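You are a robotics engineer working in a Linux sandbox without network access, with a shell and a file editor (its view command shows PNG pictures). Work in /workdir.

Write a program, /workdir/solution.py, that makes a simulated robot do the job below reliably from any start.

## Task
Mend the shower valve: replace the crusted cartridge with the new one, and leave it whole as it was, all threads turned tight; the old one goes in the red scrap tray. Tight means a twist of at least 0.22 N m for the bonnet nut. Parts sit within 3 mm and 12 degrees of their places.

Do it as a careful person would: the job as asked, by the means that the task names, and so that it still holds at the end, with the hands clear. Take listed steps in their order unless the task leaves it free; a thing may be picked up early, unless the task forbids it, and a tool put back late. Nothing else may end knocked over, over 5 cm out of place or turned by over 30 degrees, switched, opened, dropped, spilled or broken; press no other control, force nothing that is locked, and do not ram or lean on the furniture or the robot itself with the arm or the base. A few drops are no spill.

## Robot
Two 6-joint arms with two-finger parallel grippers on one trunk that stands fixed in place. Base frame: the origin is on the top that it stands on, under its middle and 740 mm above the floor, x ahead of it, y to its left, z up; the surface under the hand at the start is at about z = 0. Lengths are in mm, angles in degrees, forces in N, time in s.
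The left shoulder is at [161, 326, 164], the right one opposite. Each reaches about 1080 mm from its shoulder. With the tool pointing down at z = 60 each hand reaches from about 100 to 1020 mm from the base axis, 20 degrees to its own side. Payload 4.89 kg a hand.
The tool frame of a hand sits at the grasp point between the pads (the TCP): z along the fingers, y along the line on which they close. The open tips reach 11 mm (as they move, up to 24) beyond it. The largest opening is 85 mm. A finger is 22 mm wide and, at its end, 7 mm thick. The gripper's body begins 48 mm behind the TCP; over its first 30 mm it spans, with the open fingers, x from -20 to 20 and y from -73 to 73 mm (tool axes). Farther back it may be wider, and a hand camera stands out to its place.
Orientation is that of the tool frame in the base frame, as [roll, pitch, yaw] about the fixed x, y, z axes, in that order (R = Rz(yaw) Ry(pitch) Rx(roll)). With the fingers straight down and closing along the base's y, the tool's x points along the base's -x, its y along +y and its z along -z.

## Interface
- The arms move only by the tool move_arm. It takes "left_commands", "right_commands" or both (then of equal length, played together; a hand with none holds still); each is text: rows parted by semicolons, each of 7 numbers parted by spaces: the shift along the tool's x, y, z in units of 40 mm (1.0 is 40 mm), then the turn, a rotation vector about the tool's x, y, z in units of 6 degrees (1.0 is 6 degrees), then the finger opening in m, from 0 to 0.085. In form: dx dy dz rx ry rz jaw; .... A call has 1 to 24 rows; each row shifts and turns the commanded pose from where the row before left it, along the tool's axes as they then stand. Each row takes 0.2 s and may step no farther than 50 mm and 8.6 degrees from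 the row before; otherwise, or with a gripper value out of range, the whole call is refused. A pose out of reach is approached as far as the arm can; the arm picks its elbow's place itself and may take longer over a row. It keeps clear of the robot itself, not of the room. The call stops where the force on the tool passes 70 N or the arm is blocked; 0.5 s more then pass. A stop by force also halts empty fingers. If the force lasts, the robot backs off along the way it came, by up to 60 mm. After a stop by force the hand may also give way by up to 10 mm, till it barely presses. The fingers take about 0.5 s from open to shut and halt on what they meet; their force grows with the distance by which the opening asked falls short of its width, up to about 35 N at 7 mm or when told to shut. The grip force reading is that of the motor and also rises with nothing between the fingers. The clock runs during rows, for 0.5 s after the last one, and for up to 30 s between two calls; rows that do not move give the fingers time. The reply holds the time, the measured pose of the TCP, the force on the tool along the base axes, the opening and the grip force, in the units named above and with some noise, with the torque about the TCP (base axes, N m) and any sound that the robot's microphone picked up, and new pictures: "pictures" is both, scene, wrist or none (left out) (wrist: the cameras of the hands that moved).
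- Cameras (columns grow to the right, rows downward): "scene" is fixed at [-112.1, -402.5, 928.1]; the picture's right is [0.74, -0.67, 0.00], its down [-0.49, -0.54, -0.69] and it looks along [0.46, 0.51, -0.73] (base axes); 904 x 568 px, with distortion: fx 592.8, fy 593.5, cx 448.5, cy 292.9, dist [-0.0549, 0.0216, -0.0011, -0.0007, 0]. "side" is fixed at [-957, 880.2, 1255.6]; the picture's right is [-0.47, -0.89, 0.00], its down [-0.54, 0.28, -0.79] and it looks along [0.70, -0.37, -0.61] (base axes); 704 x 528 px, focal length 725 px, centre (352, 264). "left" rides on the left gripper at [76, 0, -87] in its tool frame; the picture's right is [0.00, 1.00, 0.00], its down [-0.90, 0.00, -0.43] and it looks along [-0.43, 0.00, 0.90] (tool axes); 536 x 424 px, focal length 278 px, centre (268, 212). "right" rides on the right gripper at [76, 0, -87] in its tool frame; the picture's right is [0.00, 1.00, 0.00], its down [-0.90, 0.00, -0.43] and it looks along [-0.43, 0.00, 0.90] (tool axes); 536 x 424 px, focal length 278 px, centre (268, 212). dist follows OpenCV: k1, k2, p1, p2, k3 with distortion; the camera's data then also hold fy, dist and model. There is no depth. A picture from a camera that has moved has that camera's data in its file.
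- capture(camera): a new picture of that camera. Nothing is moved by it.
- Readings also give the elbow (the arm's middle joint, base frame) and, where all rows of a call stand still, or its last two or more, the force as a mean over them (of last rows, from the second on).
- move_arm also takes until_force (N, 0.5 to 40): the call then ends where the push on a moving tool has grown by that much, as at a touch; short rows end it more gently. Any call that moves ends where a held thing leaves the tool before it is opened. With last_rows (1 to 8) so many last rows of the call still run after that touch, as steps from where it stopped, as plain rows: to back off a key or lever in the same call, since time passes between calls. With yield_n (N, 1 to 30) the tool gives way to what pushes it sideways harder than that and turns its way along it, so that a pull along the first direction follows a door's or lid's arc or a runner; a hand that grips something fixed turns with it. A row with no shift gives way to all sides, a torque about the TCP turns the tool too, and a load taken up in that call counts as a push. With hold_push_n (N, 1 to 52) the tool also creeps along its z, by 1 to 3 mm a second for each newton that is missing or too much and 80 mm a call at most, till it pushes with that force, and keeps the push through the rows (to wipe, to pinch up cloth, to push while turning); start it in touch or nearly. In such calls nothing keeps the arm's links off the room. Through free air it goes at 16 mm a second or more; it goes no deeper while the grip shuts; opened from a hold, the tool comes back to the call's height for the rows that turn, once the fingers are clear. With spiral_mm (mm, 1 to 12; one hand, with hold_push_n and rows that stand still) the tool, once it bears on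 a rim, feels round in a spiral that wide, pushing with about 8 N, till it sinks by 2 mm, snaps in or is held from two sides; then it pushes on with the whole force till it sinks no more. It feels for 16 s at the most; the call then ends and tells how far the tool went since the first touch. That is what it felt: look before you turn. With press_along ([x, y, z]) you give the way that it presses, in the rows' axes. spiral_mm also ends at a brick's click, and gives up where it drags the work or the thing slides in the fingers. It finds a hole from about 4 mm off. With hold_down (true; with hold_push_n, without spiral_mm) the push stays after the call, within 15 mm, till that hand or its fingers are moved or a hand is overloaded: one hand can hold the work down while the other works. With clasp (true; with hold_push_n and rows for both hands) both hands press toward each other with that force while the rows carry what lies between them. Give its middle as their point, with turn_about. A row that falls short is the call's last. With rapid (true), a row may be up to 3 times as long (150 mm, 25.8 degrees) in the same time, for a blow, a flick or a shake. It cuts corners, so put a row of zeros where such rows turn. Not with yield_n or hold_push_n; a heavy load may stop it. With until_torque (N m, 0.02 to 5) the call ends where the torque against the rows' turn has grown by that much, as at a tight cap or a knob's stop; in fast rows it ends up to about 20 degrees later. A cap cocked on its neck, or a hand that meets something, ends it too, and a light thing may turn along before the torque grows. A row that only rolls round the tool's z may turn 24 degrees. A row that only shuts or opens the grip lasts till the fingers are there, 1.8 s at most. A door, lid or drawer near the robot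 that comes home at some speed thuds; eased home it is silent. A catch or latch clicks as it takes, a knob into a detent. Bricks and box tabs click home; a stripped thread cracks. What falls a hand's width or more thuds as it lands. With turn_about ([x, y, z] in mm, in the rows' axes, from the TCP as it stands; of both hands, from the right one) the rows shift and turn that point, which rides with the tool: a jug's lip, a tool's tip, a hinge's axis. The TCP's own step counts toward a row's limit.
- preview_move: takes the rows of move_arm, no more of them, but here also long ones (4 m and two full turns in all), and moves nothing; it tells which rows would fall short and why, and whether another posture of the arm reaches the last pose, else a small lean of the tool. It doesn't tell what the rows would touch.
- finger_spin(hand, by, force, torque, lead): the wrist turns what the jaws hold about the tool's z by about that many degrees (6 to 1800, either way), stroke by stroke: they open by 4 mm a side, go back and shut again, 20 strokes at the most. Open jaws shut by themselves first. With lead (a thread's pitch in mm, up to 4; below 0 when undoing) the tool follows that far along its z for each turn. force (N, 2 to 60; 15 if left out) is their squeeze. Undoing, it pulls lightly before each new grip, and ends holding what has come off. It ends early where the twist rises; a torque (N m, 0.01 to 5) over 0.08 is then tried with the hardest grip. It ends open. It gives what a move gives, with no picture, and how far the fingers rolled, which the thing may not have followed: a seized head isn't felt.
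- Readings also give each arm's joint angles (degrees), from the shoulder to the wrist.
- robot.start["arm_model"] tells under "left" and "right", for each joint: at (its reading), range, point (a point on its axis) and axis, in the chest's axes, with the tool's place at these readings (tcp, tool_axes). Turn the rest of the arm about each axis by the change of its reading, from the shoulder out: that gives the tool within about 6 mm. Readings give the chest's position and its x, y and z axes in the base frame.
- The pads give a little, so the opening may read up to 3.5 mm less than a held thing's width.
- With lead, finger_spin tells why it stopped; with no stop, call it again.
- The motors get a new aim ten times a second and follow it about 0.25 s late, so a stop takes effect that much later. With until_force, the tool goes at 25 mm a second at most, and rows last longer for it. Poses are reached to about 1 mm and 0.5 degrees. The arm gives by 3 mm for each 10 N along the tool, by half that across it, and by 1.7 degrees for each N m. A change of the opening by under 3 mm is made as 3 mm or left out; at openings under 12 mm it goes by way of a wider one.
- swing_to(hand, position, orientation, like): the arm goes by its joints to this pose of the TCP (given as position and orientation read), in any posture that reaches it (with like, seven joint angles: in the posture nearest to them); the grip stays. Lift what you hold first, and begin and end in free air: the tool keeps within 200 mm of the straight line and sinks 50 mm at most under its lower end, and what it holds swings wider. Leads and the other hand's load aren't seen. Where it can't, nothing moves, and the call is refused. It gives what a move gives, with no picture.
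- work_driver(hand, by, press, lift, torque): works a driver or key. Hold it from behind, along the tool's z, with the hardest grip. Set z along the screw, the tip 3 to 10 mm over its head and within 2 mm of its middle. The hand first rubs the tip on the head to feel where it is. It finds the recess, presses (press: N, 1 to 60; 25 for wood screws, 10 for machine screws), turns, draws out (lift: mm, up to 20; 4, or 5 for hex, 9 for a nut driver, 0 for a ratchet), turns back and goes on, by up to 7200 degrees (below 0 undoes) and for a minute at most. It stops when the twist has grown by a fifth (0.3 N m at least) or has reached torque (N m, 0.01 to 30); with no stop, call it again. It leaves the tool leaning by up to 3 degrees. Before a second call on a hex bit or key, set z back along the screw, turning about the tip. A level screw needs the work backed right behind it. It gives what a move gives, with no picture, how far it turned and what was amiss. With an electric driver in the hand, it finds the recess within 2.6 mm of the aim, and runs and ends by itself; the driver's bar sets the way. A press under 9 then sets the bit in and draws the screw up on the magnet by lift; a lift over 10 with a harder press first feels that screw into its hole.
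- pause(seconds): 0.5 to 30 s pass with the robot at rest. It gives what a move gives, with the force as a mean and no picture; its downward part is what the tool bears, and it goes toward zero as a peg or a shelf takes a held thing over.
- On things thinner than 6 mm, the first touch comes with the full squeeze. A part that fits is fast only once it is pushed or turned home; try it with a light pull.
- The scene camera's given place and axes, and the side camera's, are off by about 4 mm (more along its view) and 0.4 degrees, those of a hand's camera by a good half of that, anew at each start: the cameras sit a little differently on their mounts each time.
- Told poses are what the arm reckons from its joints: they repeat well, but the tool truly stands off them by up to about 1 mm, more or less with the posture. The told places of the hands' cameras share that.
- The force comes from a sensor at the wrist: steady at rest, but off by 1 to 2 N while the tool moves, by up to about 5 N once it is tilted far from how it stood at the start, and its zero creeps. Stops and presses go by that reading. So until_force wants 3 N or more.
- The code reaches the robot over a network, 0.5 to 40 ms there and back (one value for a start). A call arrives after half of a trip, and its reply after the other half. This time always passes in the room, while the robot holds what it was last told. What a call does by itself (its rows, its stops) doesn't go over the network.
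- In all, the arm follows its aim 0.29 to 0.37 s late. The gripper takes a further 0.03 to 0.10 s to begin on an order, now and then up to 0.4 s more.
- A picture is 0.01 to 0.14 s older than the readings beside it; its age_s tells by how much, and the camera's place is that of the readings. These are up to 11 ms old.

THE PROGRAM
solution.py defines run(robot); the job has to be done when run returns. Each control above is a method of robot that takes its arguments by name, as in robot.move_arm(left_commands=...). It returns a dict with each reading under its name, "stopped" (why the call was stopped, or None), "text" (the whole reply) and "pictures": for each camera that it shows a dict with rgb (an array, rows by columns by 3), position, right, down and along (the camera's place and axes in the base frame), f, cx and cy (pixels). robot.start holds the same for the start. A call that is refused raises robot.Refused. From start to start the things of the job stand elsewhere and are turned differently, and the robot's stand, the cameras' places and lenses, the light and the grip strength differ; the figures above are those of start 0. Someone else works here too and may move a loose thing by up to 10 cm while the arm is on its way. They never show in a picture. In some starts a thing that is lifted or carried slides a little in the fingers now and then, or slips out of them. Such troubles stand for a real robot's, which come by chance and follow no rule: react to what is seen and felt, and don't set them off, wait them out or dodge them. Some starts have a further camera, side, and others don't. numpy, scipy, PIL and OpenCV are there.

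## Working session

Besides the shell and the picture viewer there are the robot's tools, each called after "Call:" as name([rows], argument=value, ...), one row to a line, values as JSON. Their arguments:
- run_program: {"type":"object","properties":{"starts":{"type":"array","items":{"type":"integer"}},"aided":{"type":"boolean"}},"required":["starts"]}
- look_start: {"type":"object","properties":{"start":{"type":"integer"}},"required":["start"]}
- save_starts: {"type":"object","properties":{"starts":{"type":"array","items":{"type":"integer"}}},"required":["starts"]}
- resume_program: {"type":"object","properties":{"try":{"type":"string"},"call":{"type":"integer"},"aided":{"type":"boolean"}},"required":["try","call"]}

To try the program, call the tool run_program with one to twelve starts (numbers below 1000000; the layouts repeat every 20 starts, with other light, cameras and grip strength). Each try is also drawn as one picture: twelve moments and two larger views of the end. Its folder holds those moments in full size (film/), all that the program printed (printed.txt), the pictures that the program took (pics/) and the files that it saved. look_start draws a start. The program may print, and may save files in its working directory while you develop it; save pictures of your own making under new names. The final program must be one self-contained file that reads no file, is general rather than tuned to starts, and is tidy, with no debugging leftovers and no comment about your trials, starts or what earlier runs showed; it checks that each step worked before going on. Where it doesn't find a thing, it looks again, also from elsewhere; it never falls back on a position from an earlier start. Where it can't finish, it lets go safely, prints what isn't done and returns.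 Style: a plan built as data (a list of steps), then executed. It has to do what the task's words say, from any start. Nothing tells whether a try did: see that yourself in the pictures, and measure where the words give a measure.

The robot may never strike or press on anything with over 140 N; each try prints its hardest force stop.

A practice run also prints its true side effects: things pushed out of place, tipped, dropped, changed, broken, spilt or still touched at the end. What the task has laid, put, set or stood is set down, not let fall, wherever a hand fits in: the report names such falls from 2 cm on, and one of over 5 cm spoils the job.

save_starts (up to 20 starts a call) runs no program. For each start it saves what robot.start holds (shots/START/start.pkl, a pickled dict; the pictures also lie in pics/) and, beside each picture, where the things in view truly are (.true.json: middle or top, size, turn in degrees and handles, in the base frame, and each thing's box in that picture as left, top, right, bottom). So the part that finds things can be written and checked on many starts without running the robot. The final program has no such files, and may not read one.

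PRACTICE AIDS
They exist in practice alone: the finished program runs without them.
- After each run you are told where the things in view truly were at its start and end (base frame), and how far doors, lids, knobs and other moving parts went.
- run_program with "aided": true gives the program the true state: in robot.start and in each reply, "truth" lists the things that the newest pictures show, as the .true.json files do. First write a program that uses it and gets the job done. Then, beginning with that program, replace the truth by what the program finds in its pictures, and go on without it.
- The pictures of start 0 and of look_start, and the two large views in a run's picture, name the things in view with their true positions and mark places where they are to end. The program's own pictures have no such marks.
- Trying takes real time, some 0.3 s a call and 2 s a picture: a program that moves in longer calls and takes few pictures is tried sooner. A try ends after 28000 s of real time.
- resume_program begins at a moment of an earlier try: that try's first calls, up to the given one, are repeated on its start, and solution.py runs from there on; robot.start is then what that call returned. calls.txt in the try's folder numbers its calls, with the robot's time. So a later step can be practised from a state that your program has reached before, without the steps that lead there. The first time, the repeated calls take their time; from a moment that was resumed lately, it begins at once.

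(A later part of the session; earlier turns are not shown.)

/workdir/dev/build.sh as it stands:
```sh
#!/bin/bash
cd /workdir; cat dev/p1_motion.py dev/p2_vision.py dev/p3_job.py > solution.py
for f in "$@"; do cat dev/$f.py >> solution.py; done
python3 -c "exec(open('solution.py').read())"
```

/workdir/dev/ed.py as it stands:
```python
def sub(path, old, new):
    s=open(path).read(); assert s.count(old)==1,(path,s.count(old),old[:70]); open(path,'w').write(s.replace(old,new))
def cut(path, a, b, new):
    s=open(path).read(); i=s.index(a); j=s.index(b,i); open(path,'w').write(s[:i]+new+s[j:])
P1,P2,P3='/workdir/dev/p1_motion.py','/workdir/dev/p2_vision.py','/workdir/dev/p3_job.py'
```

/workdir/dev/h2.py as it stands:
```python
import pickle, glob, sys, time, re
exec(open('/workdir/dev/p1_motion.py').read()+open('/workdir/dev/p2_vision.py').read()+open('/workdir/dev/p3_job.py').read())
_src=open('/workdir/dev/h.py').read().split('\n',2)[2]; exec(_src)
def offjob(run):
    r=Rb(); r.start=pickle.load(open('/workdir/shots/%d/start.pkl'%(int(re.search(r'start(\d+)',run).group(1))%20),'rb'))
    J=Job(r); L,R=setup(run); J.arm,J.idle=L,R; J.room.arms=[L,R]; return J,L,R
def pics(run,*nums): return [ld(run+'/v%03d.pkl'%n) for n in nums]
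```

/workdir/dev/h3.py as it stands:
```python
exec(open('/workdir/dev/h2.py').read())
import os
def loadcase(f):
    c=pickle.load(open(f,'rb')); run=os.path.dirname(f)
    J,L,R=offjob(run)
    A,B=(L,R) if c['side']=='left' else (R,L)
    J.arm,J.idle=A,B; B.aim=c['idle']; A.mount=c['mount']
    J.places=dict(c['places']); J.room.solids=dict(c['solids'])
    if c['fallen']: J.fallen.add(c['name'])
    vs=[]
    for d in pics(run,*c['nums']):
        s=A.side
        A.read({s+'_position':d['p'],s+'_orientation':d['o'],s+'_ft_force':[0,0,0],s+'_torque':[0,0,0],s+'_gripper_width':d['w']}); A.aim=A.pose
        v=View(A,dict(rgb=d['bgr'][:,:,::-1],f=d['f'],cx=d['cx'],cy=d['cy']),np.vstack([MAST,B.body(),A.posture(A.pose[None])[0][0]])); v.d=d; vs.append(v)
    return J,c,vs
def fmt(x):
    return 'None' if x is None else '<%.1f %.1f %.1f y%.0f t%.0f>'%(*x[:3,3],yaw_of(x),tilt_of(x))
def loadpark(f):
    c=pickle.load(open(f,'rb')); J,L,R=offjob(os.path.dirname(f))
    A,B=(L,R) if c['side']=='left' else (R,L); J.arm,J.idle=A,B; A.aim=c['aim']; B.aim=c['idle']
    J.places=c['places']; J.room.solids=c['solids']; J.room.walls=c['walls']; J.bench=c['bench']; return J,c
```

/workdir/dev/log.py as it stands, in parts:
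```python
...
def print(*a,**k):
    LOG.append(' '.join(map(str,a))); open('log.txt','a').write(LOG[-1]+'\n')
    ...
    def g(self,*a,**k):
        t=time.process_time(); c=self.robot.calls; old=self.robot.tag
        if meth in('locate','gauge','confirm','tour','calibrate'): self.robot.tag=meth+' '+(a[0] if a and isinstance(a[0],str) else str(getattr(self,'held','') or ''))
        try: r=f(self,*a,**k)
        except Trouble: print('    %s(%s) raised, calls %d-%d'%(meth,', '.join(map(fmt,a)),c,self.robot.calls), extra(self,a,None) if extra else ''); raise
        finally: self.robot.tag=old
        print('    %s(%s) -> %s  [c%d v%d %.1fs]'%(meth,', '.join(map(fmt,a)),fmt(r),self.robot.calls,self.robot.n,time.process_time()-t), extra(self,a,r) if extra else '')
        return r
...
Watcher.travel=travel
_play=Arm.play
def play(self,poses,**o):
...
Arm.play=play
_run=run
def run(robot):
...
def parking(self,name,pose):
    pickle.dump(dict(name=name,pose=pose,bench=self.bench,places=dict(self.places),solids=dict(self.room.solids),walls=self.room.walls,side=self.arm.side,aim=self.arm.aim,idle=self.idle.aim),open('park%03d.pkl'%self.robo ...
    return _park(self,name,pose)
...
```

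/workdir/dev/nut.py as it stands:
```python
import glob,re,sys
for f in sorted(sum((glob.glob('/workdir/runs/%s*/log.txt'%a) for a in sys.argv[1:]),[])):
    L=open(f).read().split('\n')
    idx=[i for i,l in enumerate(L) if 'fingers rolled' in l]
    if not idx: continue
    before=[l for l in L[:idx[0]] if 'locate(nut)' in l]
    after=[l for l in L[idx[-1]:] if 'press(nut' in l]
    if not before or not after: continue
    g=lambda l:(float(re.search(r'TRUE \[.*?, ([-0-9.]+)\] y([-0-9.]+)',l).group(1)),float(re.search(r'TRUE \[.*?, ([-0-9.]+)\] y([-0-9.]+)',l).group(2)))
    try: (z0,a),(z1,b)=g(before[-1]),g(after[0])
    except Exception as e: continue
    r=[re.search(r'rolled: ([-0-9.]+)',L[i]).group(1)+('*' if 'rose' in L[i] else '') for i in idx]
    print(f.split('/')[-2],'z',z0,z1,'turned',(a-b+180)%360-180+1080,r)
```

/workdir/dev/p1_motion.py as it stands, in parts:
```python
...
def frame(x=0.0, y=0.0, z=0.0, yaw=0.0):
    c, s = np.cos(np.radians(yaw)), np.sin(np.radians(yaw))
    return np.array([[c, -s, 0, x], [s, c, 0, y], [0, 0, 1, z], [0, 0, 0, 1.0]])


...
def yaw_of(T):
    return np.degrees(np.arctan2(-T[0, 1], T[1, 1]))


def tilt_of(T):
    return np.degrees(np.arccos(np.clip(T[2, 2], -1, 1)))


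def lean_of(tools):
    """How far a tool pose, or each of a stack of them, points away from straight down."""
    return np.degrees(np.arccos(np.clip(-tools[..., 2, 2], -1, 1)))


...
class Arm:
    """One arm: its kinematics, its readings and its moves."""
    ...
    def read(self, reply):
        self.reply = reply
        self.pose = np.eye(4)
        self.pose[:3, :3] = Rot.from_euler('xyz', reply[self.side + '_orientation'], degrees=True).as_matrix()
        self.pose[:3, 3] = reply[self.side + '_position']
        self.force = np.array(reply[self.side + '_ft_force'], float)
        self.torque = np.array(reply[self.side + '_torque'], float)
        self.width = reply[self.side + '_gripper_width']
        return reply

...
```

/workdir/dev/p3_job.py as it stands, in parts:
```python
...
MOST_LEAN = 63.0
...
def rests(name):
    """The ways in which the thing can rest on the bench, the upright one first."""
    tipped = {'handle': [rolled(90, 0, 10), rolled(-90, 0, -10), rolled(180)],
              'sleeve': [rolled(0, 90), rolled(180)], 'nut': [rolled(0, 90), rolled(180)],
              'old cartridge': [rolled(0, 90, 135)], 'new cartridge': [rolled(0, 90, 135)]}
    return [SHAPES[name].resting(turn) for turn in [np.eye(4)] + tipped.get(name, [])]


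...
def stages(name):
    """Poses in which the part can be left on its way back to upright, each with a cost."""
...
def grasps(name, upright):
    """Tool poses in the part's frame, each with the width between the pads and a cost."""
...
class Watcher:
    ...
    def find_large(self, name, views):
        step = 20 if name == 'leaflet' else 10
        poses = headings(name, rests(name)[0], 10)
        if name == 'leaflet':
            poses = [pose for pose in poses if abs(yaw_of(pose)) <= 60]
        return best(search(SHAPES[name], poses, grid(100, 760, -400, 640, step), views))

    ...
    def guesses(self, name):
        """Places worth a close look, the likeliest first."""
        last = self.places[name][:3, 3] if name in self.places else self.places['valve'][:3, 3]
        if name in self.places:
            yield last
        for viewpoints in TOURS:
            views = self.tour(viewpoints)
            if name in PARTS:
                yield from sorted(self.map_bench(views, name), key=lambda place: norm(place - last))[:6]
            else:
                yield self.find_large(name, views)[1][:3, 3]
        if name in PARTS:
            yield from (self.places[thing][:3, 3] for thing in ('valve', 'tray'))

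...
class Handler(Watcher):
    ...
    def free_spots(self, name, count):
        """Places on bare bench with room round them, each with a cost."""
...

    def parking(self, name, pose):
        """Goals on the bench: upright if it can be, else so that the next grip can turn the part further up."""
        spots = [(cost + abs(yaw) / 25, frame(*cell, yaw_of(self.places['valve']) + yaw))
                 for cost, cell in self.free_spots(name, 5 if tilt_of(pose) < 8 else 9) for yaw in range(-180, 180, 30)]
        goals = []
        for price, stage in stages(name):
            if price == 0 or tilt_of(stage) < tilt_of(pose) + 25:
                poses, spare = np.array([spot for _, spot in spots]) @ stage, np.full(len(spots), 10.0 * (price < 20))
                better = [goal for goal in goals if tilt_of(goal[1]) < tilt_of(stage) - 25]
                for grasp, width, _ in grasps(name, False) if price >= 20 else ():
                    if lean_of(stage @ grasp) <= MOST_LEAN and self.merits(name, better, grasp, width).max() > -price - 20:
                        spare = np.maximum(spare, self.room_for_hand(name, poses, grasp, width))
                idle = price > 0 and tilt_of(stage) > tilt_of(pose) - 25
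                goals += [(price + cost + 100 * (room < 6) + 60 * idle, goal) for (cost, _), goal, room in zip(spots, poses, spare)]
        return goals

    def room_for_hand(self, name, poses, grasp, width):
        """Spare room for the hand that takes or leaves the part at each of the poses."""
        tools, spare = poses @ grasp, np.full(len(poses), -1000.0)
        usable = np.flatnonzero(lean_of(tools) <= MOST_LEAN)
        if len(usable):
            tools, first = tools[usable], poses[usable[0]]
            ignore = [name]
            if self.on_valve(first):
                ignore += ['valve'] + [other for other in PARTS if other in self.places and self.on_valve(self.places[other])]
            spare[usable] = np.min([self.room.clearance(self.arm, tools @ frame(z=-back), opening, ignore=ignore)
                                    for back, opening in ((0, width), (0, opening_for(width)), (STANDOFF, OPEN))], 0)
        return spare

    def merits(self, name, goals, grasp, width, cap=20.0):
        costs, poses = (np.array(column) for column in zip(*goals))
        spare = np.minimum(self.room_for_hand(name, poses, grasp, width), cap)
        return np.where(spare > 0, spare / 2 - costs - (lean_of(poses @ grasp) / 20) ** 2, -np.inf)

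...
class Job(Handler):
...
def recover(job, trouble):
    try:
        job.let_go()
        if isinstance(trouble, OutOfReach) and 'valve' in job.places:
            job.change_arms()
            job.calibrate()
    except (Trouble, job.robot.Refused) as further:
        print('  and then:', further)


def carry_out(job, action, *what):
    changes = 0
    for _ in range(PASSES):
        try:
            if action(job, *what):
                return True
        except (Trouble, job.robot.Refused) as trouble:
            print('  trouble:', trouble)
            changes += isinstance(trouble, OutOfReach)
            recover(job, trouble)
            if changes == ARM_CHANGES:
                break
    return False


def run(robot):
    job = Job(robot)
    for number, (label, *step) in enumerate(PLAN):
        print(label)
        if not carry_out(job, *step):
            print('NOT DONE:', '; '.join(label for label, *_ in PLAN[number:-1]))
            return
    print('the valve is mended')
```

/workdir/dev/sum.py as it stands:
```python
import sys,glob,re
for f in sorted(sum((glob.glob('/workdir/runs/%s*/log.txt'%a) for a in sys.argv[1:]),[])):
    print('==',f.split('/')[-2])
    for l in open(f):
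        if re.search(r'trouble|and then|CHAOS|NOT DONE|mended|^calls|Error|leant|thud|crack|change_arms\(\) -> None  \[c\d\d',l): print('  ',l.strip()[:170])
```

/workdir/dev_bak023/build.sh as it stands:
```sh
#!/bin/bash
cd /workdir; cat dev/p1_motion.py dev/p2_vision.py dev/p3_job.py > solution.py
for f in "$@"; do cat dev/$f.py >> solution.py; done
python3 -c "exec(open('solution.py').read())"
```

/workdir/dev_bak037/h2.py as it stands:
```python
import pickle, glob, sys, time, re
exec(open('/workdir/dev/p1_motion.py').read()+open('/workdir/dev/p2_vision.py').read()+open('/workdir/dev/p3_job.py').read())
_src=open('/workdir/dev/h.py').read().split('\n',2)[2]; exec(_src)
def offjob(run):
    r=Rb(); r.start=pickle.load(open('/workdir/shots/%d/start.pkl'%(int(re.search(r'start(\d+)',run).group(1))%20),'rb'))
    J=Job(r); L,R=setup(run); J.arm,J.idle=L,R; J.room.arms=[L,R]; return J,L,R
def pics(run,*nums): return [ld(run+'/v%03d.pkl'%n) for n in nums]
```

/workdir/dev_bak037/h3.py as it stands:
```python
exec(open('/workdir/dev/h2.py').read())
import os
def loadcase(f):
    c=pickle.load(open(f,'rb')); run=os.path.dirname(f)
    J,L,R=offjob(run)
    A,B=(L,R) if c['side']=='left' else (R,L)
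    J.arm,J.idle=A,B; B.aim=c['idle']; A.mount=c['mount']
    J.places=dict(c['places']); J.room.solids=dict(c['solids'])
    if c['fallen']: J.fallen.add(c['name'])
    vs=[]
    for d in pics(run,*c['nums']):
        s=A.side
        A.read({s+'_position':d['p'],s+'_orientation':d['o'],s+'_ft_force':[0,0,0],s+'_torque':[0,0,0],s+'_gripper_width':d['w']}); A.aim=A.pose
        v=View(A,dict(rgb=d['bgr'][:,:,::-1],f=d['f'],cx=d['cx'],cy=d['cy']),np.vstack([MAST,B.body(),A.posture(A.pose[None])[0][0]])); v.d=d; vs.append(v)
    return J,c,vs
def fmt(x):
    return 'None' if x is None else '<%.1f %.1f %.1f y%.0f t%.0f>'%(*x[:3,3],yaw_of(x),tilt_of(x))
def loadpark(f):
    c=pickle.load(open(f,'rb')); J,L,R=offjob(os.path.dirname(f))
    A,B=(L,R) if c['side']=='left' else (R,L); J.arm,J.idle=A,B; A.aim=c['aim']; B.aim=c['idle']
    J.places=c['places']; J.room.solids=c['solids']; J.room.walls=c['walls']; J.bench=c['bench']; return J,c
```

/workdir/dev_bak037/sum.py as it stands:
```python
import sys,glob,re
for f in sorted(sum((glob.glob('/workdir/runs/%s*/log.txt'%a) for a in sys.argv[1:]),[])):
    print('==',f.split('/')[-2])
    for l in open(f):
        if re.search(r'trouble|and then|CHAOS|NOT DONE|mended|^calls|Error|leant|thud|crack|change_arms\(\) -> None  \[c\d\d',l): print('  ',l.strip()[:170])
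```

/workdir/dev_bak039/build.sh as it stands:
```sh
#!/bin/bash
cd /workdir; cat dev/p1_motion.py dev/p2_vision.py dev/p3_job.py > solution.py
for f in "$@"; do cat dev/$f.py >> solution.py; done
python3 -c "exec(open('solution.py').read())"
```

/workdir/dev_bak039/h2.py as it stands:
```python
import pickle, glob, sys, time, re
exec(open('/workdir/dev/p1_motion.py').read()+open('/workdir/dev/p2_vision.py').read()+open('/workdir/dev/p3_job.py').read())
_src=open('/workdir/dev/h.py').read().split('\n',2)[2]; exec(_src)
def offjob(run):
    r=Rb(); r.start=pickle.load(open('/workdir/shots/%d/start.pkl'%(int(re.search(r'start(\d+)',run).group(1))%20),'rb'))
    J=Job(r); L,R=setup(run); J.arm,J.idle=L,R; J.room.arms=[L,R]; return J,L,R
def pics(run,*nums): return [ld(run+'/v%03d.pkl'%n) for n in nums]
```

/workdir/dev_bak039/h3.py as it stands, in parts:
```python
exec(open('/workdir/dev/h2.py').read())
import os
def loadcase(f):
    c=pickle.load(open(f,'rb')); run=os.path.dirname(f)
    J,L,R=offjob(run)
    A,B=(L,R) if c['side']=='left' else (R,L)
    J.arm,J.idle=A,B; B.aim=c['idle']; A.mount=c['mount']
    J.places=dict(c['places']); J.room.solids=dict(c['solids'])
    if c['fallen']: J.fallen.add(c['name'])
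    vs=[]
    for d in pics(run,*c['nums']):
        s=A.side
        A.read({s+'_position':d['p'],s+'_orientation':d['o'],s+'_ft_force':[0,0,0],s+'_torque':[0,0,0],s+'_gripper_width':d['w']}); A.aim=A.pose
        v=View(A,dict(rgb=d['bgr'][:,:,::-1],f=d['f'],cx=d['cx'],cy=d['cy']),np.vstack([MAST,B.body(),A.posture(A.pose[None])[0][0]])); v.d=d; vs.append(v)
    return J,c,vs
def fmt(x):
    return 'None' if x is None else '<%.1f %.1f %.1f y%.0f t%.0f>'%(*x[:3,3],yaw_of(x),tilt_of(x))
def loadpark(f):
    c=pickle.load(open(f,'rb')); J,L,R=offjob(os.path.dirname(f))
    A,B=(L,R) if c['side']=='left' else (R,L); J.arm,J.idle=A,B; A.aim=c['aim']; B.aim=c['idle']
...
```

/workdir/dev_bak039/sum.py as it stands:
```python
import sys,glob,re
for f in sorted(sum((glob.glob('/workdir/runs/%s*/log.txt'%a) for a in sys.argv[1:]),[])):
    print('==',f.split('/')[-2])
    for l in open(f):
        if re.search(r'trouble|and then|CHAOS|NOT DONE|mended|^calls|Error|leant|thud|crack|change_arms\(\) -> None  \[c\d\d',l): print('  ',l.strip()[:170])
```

```bash
cd /workdir; python3 dev/sum.py 045; python3 dev/nut.py 045; grep -n -B6 -A3 'trouble:' runs/045_start13/log.txt runs/045_start0/log.txt -h | cut -c1-190
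```

```text
== 045_start0
   trouble: the arm fell short
   trouble: the handle is stuck
   the valve is mended
   calls 468 time 811.7 cpu 56
== 045_start12
   the valve is mended
   calls 415 time 774.9 cpu 56
== 045_start13
   trouble: stopped in row 18 (left hand): the held thing left the tool; the commanded pose is now the measured one
   trouble: the nut is no longer where it was
   trouble: stopped in row 9 (left hand): the held thing left the tool; the commanded pose is now the measured one
   trouble: the nut has slid in the fingers
   trouble: stopped in row 1 (left hand): the held thing left the tool; the commanded pose is now the measured one
   the valve is mended
   calls 688 time 1116.5 cpu 79
== 045_start14
   the valve is mended
   calls 436 time 738.4 cpu 37
== 045_start15
   the valve is mended
   calls 410 time 736.3 cpu 36
== 045_start16
   the valve is mended
   calls 428 time 740.1 cpu 38
== 045_start17
   the valve is mended
   calls 411 time 725.2 cpu 36
== 045_start8
   trouble: the nut is no longer where it was
   the valve is mended
   calls 463 time 804.5 cpu 49
045_start0 z 76.0 71.0 turned 1102.0 ['1020.0', '66.0*', '7.0*', '0.0*']
045_start12 z 76.0 71.0 turned 1101.0 ['1070.0', '19.0*', '30.0', '15.0', '0.0*', '0.0*', '0.0*']
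045_start13 z 76.0 71.0 turned 1104.0 ['980.0', '104.0*', '30.0', '0.0*']
045_start14 z 76.0 71.0 turned 1103.0 ['1070.0', '19.0*', '0.0*', '0.0*']
045_start15 z 76.0 71.0 turned 1101.0 ['920.0', '127.0*', '0.0*', '0.0*']
045_start16 z 76.0 71.0 turned 1102.0 ['1096.0*', '0.0*', '0.0*']
045_start17 z 76.0 71.0 turned 1100.0 ['920.0', '129.0*', '16.0*', '0.0*']
045_start8 z 76.0 71.0 turned 1103.0 ['1080.0', '8.0*', '0.0*', '0.0*']
46-    recognise(old cartridge, [429.73 484.44   4.  ], [2]) -> (0.86, <430.0 484.9 4.8 y132 t0>)  [c247 v55 0.1s] v55
47-    locate(old cartridge) -> <430.0 484.9 4.8 y132 t0>  [c247 v55 0.3s] mid [431.11 483.49  45.97] TRUE [431.0, 483.0, 45.0] y132.0 t0
48-put the new cartridge in
49-    recognise(new cartridge, [122.09 132.23   0.  ], [3]) -> (0.77, <122.4 132.1 0.7 y133 t0>)  [c257 v58 0.1s] v58
50-    locate(new cartridge) -> <122.3 132.2 0.0 y133 t0>  [c257 v58 0.5s] mid [123.54 130.95  41.2 ] TRUE [123.0, 131.0, 41.0] y133.0 t0
51-    choose_grasps(new cartridge, <122.3 132.2 0.0 y133 t0>, [1]) -> [6]  [c257 v58 0.1s] tool <122.3 132.2 56.0 y148 t0> w35
52:  trouble: stopped in row 18 (left hand): the held thing left the tool; the commanded pose is now the measured one
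53-    let_go() -> None  [c274 v61 0.0s] 
54-    recognise(new cartridge, [220.94 160.73   0.  ], [3]) -> (0.81, <205.5 155.7 0.5 y-124 t0>)  [c283 v64 3.9s] v64
55-    locate(new cartridge) -> <205.4 155.7 0.0 y-123 t0>  [c283 v64 4.3s] mid [206.36 157.18  41.2 ] TRUE [207.0, 157.0, 41.0] y-124.0 t0
--
61-    press(new cartridge, <309.9 190.0 36.0 y-0 t0>) -> 35.30  [c315 v71 0.1s] TRUE [308.0, 190.0, 77.0] y-1.0 t0
62-screw the bonnet nut on tight
63-    recognise(nut, [616.65 480.35   0.  ], [2]) -> (0.89, <616.9 480.4 0.9 y1 t0>)  [c321 v73 0.1s] v73
64-    locate(nut) -> <617.0 480.3 0.0 y-0 t0>  [c321 v73 0.4s] mid [617.   480.25  16.15] TRUE [617.0, 481.0, 16.0] y-35.0 t0
65-    choose_grasps(nut, <617.0 480.3 0.0 y-0 t0>, [12]) -> [20]  [c321 v73 0.3s] tool <617.0 480.3 25.0 y-90 t0> w54
66-      confirm nut 0.00 0.5 v75 TRUE [675.0, 413.0, 16.0] y-35.0 t0
67:  trouble: the nut is no longer where it was
68-    let_go() -> None  [c329 v75 0.0s] 
69-    recognise(nut, [617.   480.25   0.  ], [2]) -> (0.89, <674.8 412.1 0.3 y4 t0>)  [c336 v77 1.9s] v77
70-    recognise(nut, [674.78 412.11   0.32], [2]) -> (0.89, <674.9 412.2 0.6 y1 t0>)  [c343 v79 2.2s] v79
--
76-    lower(-6.00, 5) -> True  [c362 v83 0.0s] at <160.6 191.3 0.5 y30 t0> F [-0.5  0.5  0.7]
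77-    recognise(nut, [160. 192.   0.], [2]) -> (0.91, <160.6 191.7 0.7 y31 t1>)  [c371 v86 0.1s] v86
78-    locate(nut) -> <160.9 191.6 0.0 y30 t0>  [c371 v86 0.3s] mid [160.86 191.61  16.15] TRUE [161.0, 192.0, 16.0] y83.0 t0
79-    choose_grasps(nut, <160.9 191.6 0.0 y30 t0>, [12]) -> [0]  [c371 v86 0.1s] []
80-    choose_grasps(nut, <160.9 191.6 0.0 y30 t0>, [60]) -> [0]  [c371 v86 0.1s] []
81-    choose_grasps(nut, <160.9 191.6 0.0 y30 t0>, [60], False) -> [176]  [c371 v86 2.2s] tool <160.9 191.6 33.2 y170 t0> w54
82:  trouble: stopped in row 9 (left hand): the held thing left the tool; the commanded pose is now the measured one
83-    let_go() -> None  [c388 v89 0.0s] 
84-    recognise(nut, [160.41 192.33   0.  ], [2]) -> (0.89, <159.2 192.2 0.4 y1 t0>)  [c394 v91 1.8s] v91
85-    locate(nut) -> <159.2 192.1 0.0 y-123 t0>  [c394 v91 2.1s] mid [159.25 192.1   16.15] TRUE [159.0, 192.0, 16.0] y137.0 t0
--
104-      held 0.39 0.89 moved [-0.71 -0.09  7.33] tilt 0.3 w 52.0 v109 <608.1 479.9 21.3 y-0 t0>
105-    lower(-6.00, 5) -> True  [c494 v109 0.0s] at <607.7 480.6 -0.3 y-0 t0> F [ 0.2 -0.4  1.8]
106-    recognise(nut, [608. 480.   0.], [2]) -> (0.89, <607.0 480.6 0.7 y1 t0>)  [c503 v112 0.1s] v112
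107-    locate(nut) -> <607.1 480.5 0.0 y-0 t0>  [c503 v112 0.3s] mid [607.07 480.49  16.15] TRUE [607.0, 481.0, 16.0] y-75.0 t0
108-    choose_grasps(nut, <607.1 480.5 0.0 y-0 t0>, [12]) -> [21]  [c503 v112 0.4s] tool <607.1 480.5 25.0 y-90 t0> w54
109-      held 0.57 0.93 moved [-0.72 -0.14  6.55] tilt 0.3 w 52.0 v116 <309.1 190.9 135.4 y-0 t0>
110:  trouble: the nut has slid in the fingers
111-      travel False <310.0 190.7 167.4 y-92 t0> -> <160.7 192.2 53.4 y-152 t0> 0.9s
112-      held 0.40 0.88 moved [-0.05  0.02  5.45] tilt 0.2 w 52.0 v118 <609.0 478.9 22.0 y-0 t0>
113-    lower(-6.00, 5) -> True  [c544 v118 0.0s] at <608.5 480.1 -0.3 y-0 t0> F [0.5 0.2 2. ]
--
137-    lower(46.00, 10) -> True  [c622 v135 0.0s] at <310.6 189.9 51.4 y-0 t0> F [-0.4 -0.3  1.6]
138-    recognise(sleeve, [309.89 189.95  51.  ], [2]) -> (0.89, <311.1 189.8 51.9 y0 t1>)  [c631 v137 0.1s] v137
139-    locate(sleeve) -> <309.9 190.0 50.0 y-0 t0>  [c631 v137 0.3s] mid [309.89 189.95  72.15] TRUE [310.0, 190.0, 73.0] y0.0 t0
140-    choose_grasps(sleeve, <309.9 190.0 50.0 y-0 t0>, [1]) -> [22]  [c631 v137 0.2s] tool <309.9 190.0 80.0 y90 t0> w60
141-   [635 1042s move_arm] heard: snap
142-    press(sleeve, <309.9 190.0 50.0 y-0 t0>) raised, calls 631-636 TRUE [310.0, 190.0, 72.0] y0.0 t0
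143:  trouble: stopped in row 1 (left hand): the held thing left the tool; the commanded pose is now the measured one
144-    let_go() -> None  [c638 v137 0.0s] 
145-    recognise(sleeve, [309.89 189.95  50.  ], [2]) -> (0.90, <310.8 189.7 50.9 y-1 t1>)  [c645 v139 0.0s] v139
146-    locate(sleeve) -> <309.9 190.0 50.0 y-0 t0>  [c645 v139 0.3s] mid [309.89 189.95  72.15] TRUE [310.0, 190.0, 72.0] y0.0 t0
--
43-    choose_grasps(old cartridge, <209.9 190.1 36.0 y0 t0>, [180]) -> [8]  [c221 v46 1.3s] tool <209.9 190.1 92.0 y0 t0> w35
44-      travel False <209.9 190.1 138.0 y0 t0> -> <279.5 437.5 99.8 y-163 t0> 1.0s
45-      confirm tray 0.64 1.2 v50 TRUE [240.0, 428.0, 4.0] y16.0 tNone
46-    lower(-2.00, 5) -> True  [c254 v50 0.0s] at <286.6 413.8 3.7 y-164 t0> F [-0.2 -0.1  2.1]
47-   [260 406s move_arm] left hand out of reach, approached as far as the arm can: row 7 (row 7: the arm would meet the robot's body; short by 1.0 mm and 8.0 degrees)
48-    locate(tray) raised, calls 257-262 TRUE [240.0, 428.0, 4.0] y16.0 tNone
49:  trouble: the arm fell short
50-    let_go() -> None  [c264 v51 0.0s] 
51-      travel False <286.7 413.6 199.5 y-163 t0> -> <240.8 336.2 160.0 y-90 t0> 0.6s
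52-    recognise(tray, [240.8  426.19  -0.  ], [2]) -> (0.86, <241.3 427.6 -3.0 y16 t2>)  [c279 v53 0.0s] v53
--
91-   [412 733s move_arm] heard: snap
92-    press(sleeve, <209.9 190.1 50.0 y0 t0>) -> 50.63  [c413 v83 0.2s] TRUE [210.0, 190.0, 72.0] y-1.0 t0
93-put the handle back
94-    recognise(handle, [331.69 -23.82   0.  ], [2]) -> (0.84, <332.2 -23.9 0.3 y-0 t0>)  [c419 v85 0.0s] v85
95-    locate(handle) -> <332.3 -23.7 0.0 y-0 t0>  [c419 v85 0.3s] mid [304.77 -23.53  16.3 ] TRUE [304.0, -24.0, 16.0] y0.0 t0
96-    choose_grasps(handle, <332.3 -23.7 0.0 y-0 t0>, [1]) -> [8]  [c419 v85 0.1s] tool <332.3 -23.7 28.0 y-0 t0> w36
97:  trouble: the handle is stuck
98-    let_go() -> None  [c431 v87 0.0s] 
99-    recognise(handle, [331.96 -23.85   0.  ], [2]) -> (0.85, <338.6 -25.6 0.8 y3 t0>)  [c437 v89 5.3s] v89
100-    locate(handle) -> <338.6 -25.7 0.0 y3 t0>  [c437 v89 5.5s] mid [311.17 -27.36  16.3 ] TRUE [311.0, -27.0, 16.0] y3.0 t0
```

```bash
cd /workdir; ls runs/045_start13/park*; sed -n 70,103p runs/045_start13/log.txt | cut -c1-180; cat > dev/t21.py <<'EOF'
exec(open('/workdir/dev/h3.py').read())
np.set_printoptions(precision=1,suppress=True,linewidth=150)
J,c=loadpark('runs/045_start13/park086.pkl')
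print(fmt(c['pose']))
for z in (0,8):
  for p in ((160,192),(160.9,191.6)):
    T=frame(*p,z,30)
    print(np.array([J.room_for_hand('nut',T[None],g,w)[0] for g,w,_ in grasps('nut',True)]))
print([(round(c,1),p) for c,p in J.free_spots('nut',6)])
print({k:fmt(v) for k,v in J.places.items()})
EOF
python3 dev/t21.py
```

```text
runs/045_start13/park017.pkl
runs/045_start13/park026.pkl
runs/045_start13/park035.pkl
runs/045_start13/park079.pkl
runs/045_start13/park086.pkl
runs/045_start13/park091.pkl
runs/045_start13/park098.pkl
runs/045_start13/park105.pkl
runs/045_start13/park117.pkl
    recognise(nut, [674.78 412.11   0.32], [2]) -> (0.89, <674.9 412.2 0.6 y1 t0>)  [c343 v79 2.2s] v79
    locate(nut) -> <674.7 412.3 0.0 y-0 t0>  [c343 v79 4.9s] mid [674.75 412.27  16.15] TRUE [675.0, 413.0, 16.0] y-35.0 t0
    choose_grasps(nut, <674.7 412.3 0.0 y-0 t0>, [12]) -> [0]  [c343 v79 0.1s] []
    choose_grasps(nut, <674.7 412.3 0.0 y-0 t0>, [60]) -> [0]  [c343 v79 0.1s] []
    choose_grasps(nut, <674.7 412.3 0.0 y-0 t0>, [60], False) -> [59]  [c343 v79 1.8s] tool <675.0 418.3 26.5 y-92 t30> w54
      travel True <155.0 189.0 48.1 y30 t30> -> <154.9 189.1 48.9 y30 t30> 3.7s
    lower(-6.00, 5) -> True  [c362 v83 0.0s] at <160.6 191.3 0.5 y30 t0> F [-0.5  0.5  0.7]
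    recognise(nut, [160. 192.   0.], [2]) -> (0.91, <160.6 191.7 0.7 y31 t1>)  [c371 v86 0.1s] v86
    locate(nut) -> <160.9 191.6 0.0 y30 t0>  [c371 v86 0.3s] mid [160.86 191.61  16.15] TRUE [161.0, 192.0, 16.0] y83.0 t0
    choose_grasps(nut, <160.9 191.6 0.0 y30 t0>, [12]) -> [0]  [c371 v86 0.1s] []
    choose_grasps(nut, <160.9 191.6 0.0 y30 t0>, [60]) -> [0]  [c371 v86 0.1s] []
    choose_grasps(nut, <160.9 191.6 0.0 y30 t0>, [60], False) -> [176]  [c371 v86 2.2s] tool <160.9 191.6 33.2 y170 t0> w54
  trouble: stopped in row 9 (left hand): the held thing left the tool; the commanded pose is now the measured one
    let_go() -> None  [c388 v89 0.0s] 
    recognise(nut, [160.41 192.33   0.  ], [2]) -> (0.89, <159.2 192.2 0.4 y1 t0>)  [c394 v91 1.8s] v91
    locate(nut) -> <159.2 192.1 0.0 y-123 t0>  [c394 v91 2.1s] mid [159.25 192.1   16.15] TRUE [159.0, 192.0, 16.0] y137.0 t0
    choose_grasps(nut, <159.2 192.1 0.0 y-123 t0>, [12]) -> [0]  [c394 v91 0.1s] []
    choose_grasps(nut, <159.2 192.1 0.0 y-123 t0>, [60]) -> [0]  [c394 v91 0.1s] []
    choose_grasps(nut, <159.2 192.1 0.0 y-123 t0>, [60], False) -> [136]  [c394 v91 2.0s] tool <159.2 192.1 33.2 y-23 t0> w54
    lower(-6.00, 5) -> True  [c410 v95 0.0s] at <159.9 191.6 -0.4 y-0 t0> F [0.4 0.2 0.9]
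    recognise(nut, [160. 192.   0.], [2]) -> (0.89, <159.8 191.4 0.3 y-1 t0>)  [c419 v98 0.1s] v98
    locate(nut) -> <160.0 191.5 0.0 y-0 t0>  [c419 v98 0.3s] mid [159.97 191.55  16.15] TRUE [160.0, 192.0, 16.0] y160.0 t0
    choose_grasps(nut, <160.0 191.5 0.0 y-0 t0>, [12]) -> [0]  [c419 v98 0.1s] []
    choose_grasps(nut, <160.0 191.5 0.0 y-0 t0>, [60]) -> [0]  [c419 v98 0.1s] []
    choose_grasps(nut, <160.0 191.5 0.0 y-0 t0>, [60], False) -> [174]  [c419 v98 2.2s] tool <160.0 191.5 33.2 y29 t0> w54
    lower(-6.00, 5) -> True  [c435 v102 0.0s] at <160.9 191.7 -0.1 y0 t0> F [ 0.8 -0.9  1.2]
    recognise(nut, [160. 192.   0.], [2]) -> (0.89, <160.1 191.4 0.7 y2 t1>)  [c444 v105 0.1s] v105
    locate(nut) -> <160.5 191.3 0.0 y-0 t0>  [c444 v105 0.3s] mid [160.49 191.35  16.15] TRUE [161.0, 192.0, 16.0] y132.0 t0
    choose_grasps(nut, <160.5 191.3 0.0 y-0 t0>, [12]) -> [0]  [c444 v105 0.1s] []
    choose_grasps(nut, <160.5 191.3 0.0 y-0 t0>, [60]) -> [0]  [c444 v105 0.1s] []
    choose_grasps(nut, <160.5 191.3 0.0 y-0 t0>, [60], False) -> [177]  [c444 v105 2.1s] tool <160.5 191.3 33.2 y-155 t0> w54
      travel False <160.5 191.3 54.6 y-155 t0> -> <159.6 192.1 54.5 y-0 t0> 0.3s
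      travel False <160.5 191.3 54.6 y-155 t0> -> <159.7 192.2 54.5 y-30 t0> 0.3s
      travel True <607.7 479.9 54.1 y-0 t0> -> <607.6 480.1 54.5 y-0 t0> 1.6s
<160.9 191.6 0.0 y30 t0>
[-1000. -1000. -1000. -1000. -1000. -1000. -1000. -1000. -1000. -1000. -1000. -1000. -1000. -1000. -1000. -1000. -1000. -1000. -1000. -1000. -1000.
 -1000. -1000. -1000.]
[-1000. -1000. -1000. -1000. -1000. -1000. -1000. -1000. -1000. -1000. -1000. -1000. -1000. -1000. -1000. -1000. -1000. -1000. -1000. -1000. -1000.
 -1000. -1000. -1000.]
[   19.6    14.      9.8     5.9     4.4     5.9     9.8 -1000.  -1000.     22.6    19.9    24.2    19.6    14.      9.8     5.9     4.4     5.9
     9.8    14.     19.7    29.4    29.4    29.4]
[   18.7    14.      9.3     5.      3.5     5.      9.3 -1000.  -1000.     21.7    19.     23.3    18.7    14.      9.3     5.      3.5     5.
     9.3    14.     18.8    30.     30.     30. ]
[(np.float64(13.5), array([160., 192.,   0.])), (np.float64(14.7), array([272., 400.,   0.])), (np.float64(16.9), array([608., 480.,   0.])), (np.float64(17.0), array([ 248., -128.,    0.])), (np.float64(17.9), array([456.,  32.,   0.])), (np.float64(18.4), array([144., 272.,   0.]))]
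{'valve': '<309.9 190.0 0.0 y-0 t0>', 'tray': '<429.6 485.0 -0.0 y12 t0>', 'leaflet': '<488.1 111.3 0.0 y19 t0>', 'old cartridge': '<430.0 484.9 4.8 y132 t0>', 'nut': '<160.9 191.6 0.0 y30 t0>', 'sleeve': '<448.0 -63.7 0.0 y-0 t0>', 'handle': '<338.9 -23.4 0.0 y-0 t0>', 'new cartridge': '<309.9 190.0 36.0 y-0 t0>'}
```

```bash
cd /workdir; cat > /tmp/e4.py <<'EOF'
exec(open('/workdir/dev/ed.py').read())
s=open(P3).read()
a=s.index("    def parking(self, name, pose):"); b=s.index("    def room_for_hand(")
s=s[:a]+'''    def parking(self, name, pose):
        """Goals on the bench: upright if it can be, else so that the next grip can turn the part further up."""
        costs, spots = zip(*[(cost + abs(yaw) / 25, frame(*cell, yaw_of(self.places['valve']) + yaw))
                             for cost, cell in self.free_spots(name, 5 if tilt_of(pose) < 8 else 9)
                             for yaw in range(-180, 180, 30)])

        def room_to_regrip(stage, choices):
            rooms = [self.room_for_hand(name, spots @ stage, grasp, width) for grasp, width, _ in choices]
            return np.max([np.zeros(len(spots))] + rooms, 0)

        goals, standing = [], room_to_regrip(rests(name)[0], grasps(name, True))
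        for price, stage in stages(name):
            if price == 0 or tilt_of(stage) < tilt_of(pose) + 25:
                better = [goal for goal in goals if tilt_of(goal[1]) < tilt_of(stage) - 25]
                spare = standing if tilt_of(stage) < 45 else room_to_regrip(stage, [
                    (grasp, width, cost) for grasp, width, cost in grasps(name, False)
                    if lean_of(stage @ grasp) <= MOST_LEAN and self.merits(name, better, grasp, width).max() > -price - 20])
                idle = price > 0 and tilt_of(stage) > tilt_of(pose) - 25
                goals += [(price + cost + 100 * (room < 6) + 60 * idle, spot @ stage)
                          for cost, spot, room in zip(costs, spots, spare)]
        return goals

'''+s[b:]
open(P3,'w').write(s)
sub(P3,"""        except (Trouble, job.robot.Refused) as trouble:
            print('  trouble:', trouble)
""","""        except Exception as trouble:        # whatever it is, nothing may be left in the fingers
            print('  trouble:', trouble)
""")
sub(P3,"""    except (Trouble, job.robot.Refused) as further:
""","""    except Exception as further:
""")
sub(P3,"""        if not carry_out(job, *step):
            print(""","""        if not carry_out(job, *step):
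            carry_out(job, Job.withdraw)
            print(""")
sub(P3,"""                yield self.find_large(name, views)[1][:3, 3]
""","""                score, pose = self.find_large(name, views)
                if score > 0:
                    yield pose[:3, 3]
""")
sub(P1,"""        self.torque = np.array(reply[self.side + '_torque'], float)
""","")
s=open('/workdir/dev/log.py').read()
a=s.index("_play=Arm.play"); b=s.index("_run=run")
s=s[:a]+'''_recover=recover
def recover(job,trouble):
    if not isinstance(trouble,Trouble): print('Error',''.join(traceback.format_exception(trouble)))
    _recover(job,trouble)
'''+s[b:]
open('/workdir/dev/log.py','w').write(s)
EOF
python3 /tmp/e4.py; cat > dev/t21.py <<'EOF'
exec(open('/workdir/dev/h3.py').read())
for f in ['runs/045_start13/park086.pkl','runs/045_start13/park035.pkl','runs/045_start13/park017.pkl']+sorted(glob.glob('runs/040_start19/park*'))[:6]:
    J,c=loadpark(f); t=time.process_time(); g=J.parking(c['name'],c['pose']); g.sort(key=lambda x:x[0])
    print(f[5:],c['name'],fmt(c['pose']),'%.1fs'%(time.process_time()-t),[(round(float(k)),fmt(p)) for k,p in g[:2]],sum(k<100 for k,_ in g),len(g))
EOF
python3 dev/t21.py; grep -n "torque" dev/chaos.py dev/res.py dev/h*.py | head
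```

```text
045_start13/park086.pkl nut <160.9 191.6 0.0 y30 t0> 1.5s [(17, '<608.0 480.0 0.0 y-0 t0>'), (17, '<248.0 -128.0 0.0 y-0 t0>')] 36 60
045_start13/park035.pkl nut <309.9 190.0 55.0 y-0 t0> 1.6s [(17, '<616.0 480.0 0.0 y-0 t0>'), (17, '<248.0 -128.0 0.0 y-0 t0>')] 36 60
045_start13/park017.pkl handle <309.9 190.0 97.5 y0 t0> 0.6s [(9, '<339.5 -24.0 0.0 y-0 t0>'), (9, '<419.5 -24.0 0.0 y-0 t0>')] 60 60
040_start19/park017.pkl handle <260.2 -59.9 97.5 y0 t0> 0.6s [(10, '<411.5 160.0 0.0 y0 t0>'), (11, '<407.8 146.3 0.0 y-30 t0>')] 57 60
040_start19/park026.pkl sleeve <260.2 -59.9 50.0 y0 t0> 1.4s [(13, '<528.0 144.0 0.0 y0 t0>'), (15, '<528.0 144.0 0.0 y-30 t0>')] 60 60
040_start19/park033.pkl sleeve <523.3 147.9 44.4 y177 t180> 11.7s [(13, '<528.0 144.0 0.0 y0 t0>'), (15, '<528.0 144.0 0.0 y-30 t0>')] 159 324
040_start19/park044.pkl sleeve <621.0 185.9 29.4 y-140 t90> 7.0s [(14, '<520.0 144.0 0.0 y0 t0>'), (15, '<520.0 144.0 0.0 y-30 t0>')] 96 216
040_start19/park051.pkl sleeve <499.7 136.3 29.7 y30 t89> 7.2s [(14, '<520.0 144.0 0.0 y0 t0>'), (15, '<520.0 144.0 0.0 y-30 t0>')] 96 216
040_start19/park060.pkl nut <260.2 -59.9 55.0 y0 t0> 1.2s [(15, '<200.0 -272.0 0.0 y0 t0>'), (16, '<344.0 280.0 0.0 y0 t0>')] 60 60
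dev/h.py:15:    L.read({'left_position':d['p'],'left_orientation':d['o'],'left_ft_force':[0,0,0],'left_torque':[0,0,0],'left_gripper_width':d['w']}); L.aim=L.pose
dev/h3.py:13:        A.read({s+'_position':d['p'],s+'_orientation':d['o'],s+'_ft_force':[0,0,0],s+'_torque':[0,0,0],s+'_gripper_width':d['w']}); A.aim=A.pose
```

```bash
cd /workdir; sed -i 's/self.free_spots(name, 5 if tilt_of(pose) < 8 else 9)/self.free_spots(name, 7 if tilt_of(pose) < 8 else 9)/' dev/p3_job.py; dev/build.sh spy log; du -sh runs; df -h /workdir | tail -1
```

```text
6.1G	runs
/dev/vda        252G  7.6G   74G  10% /
```

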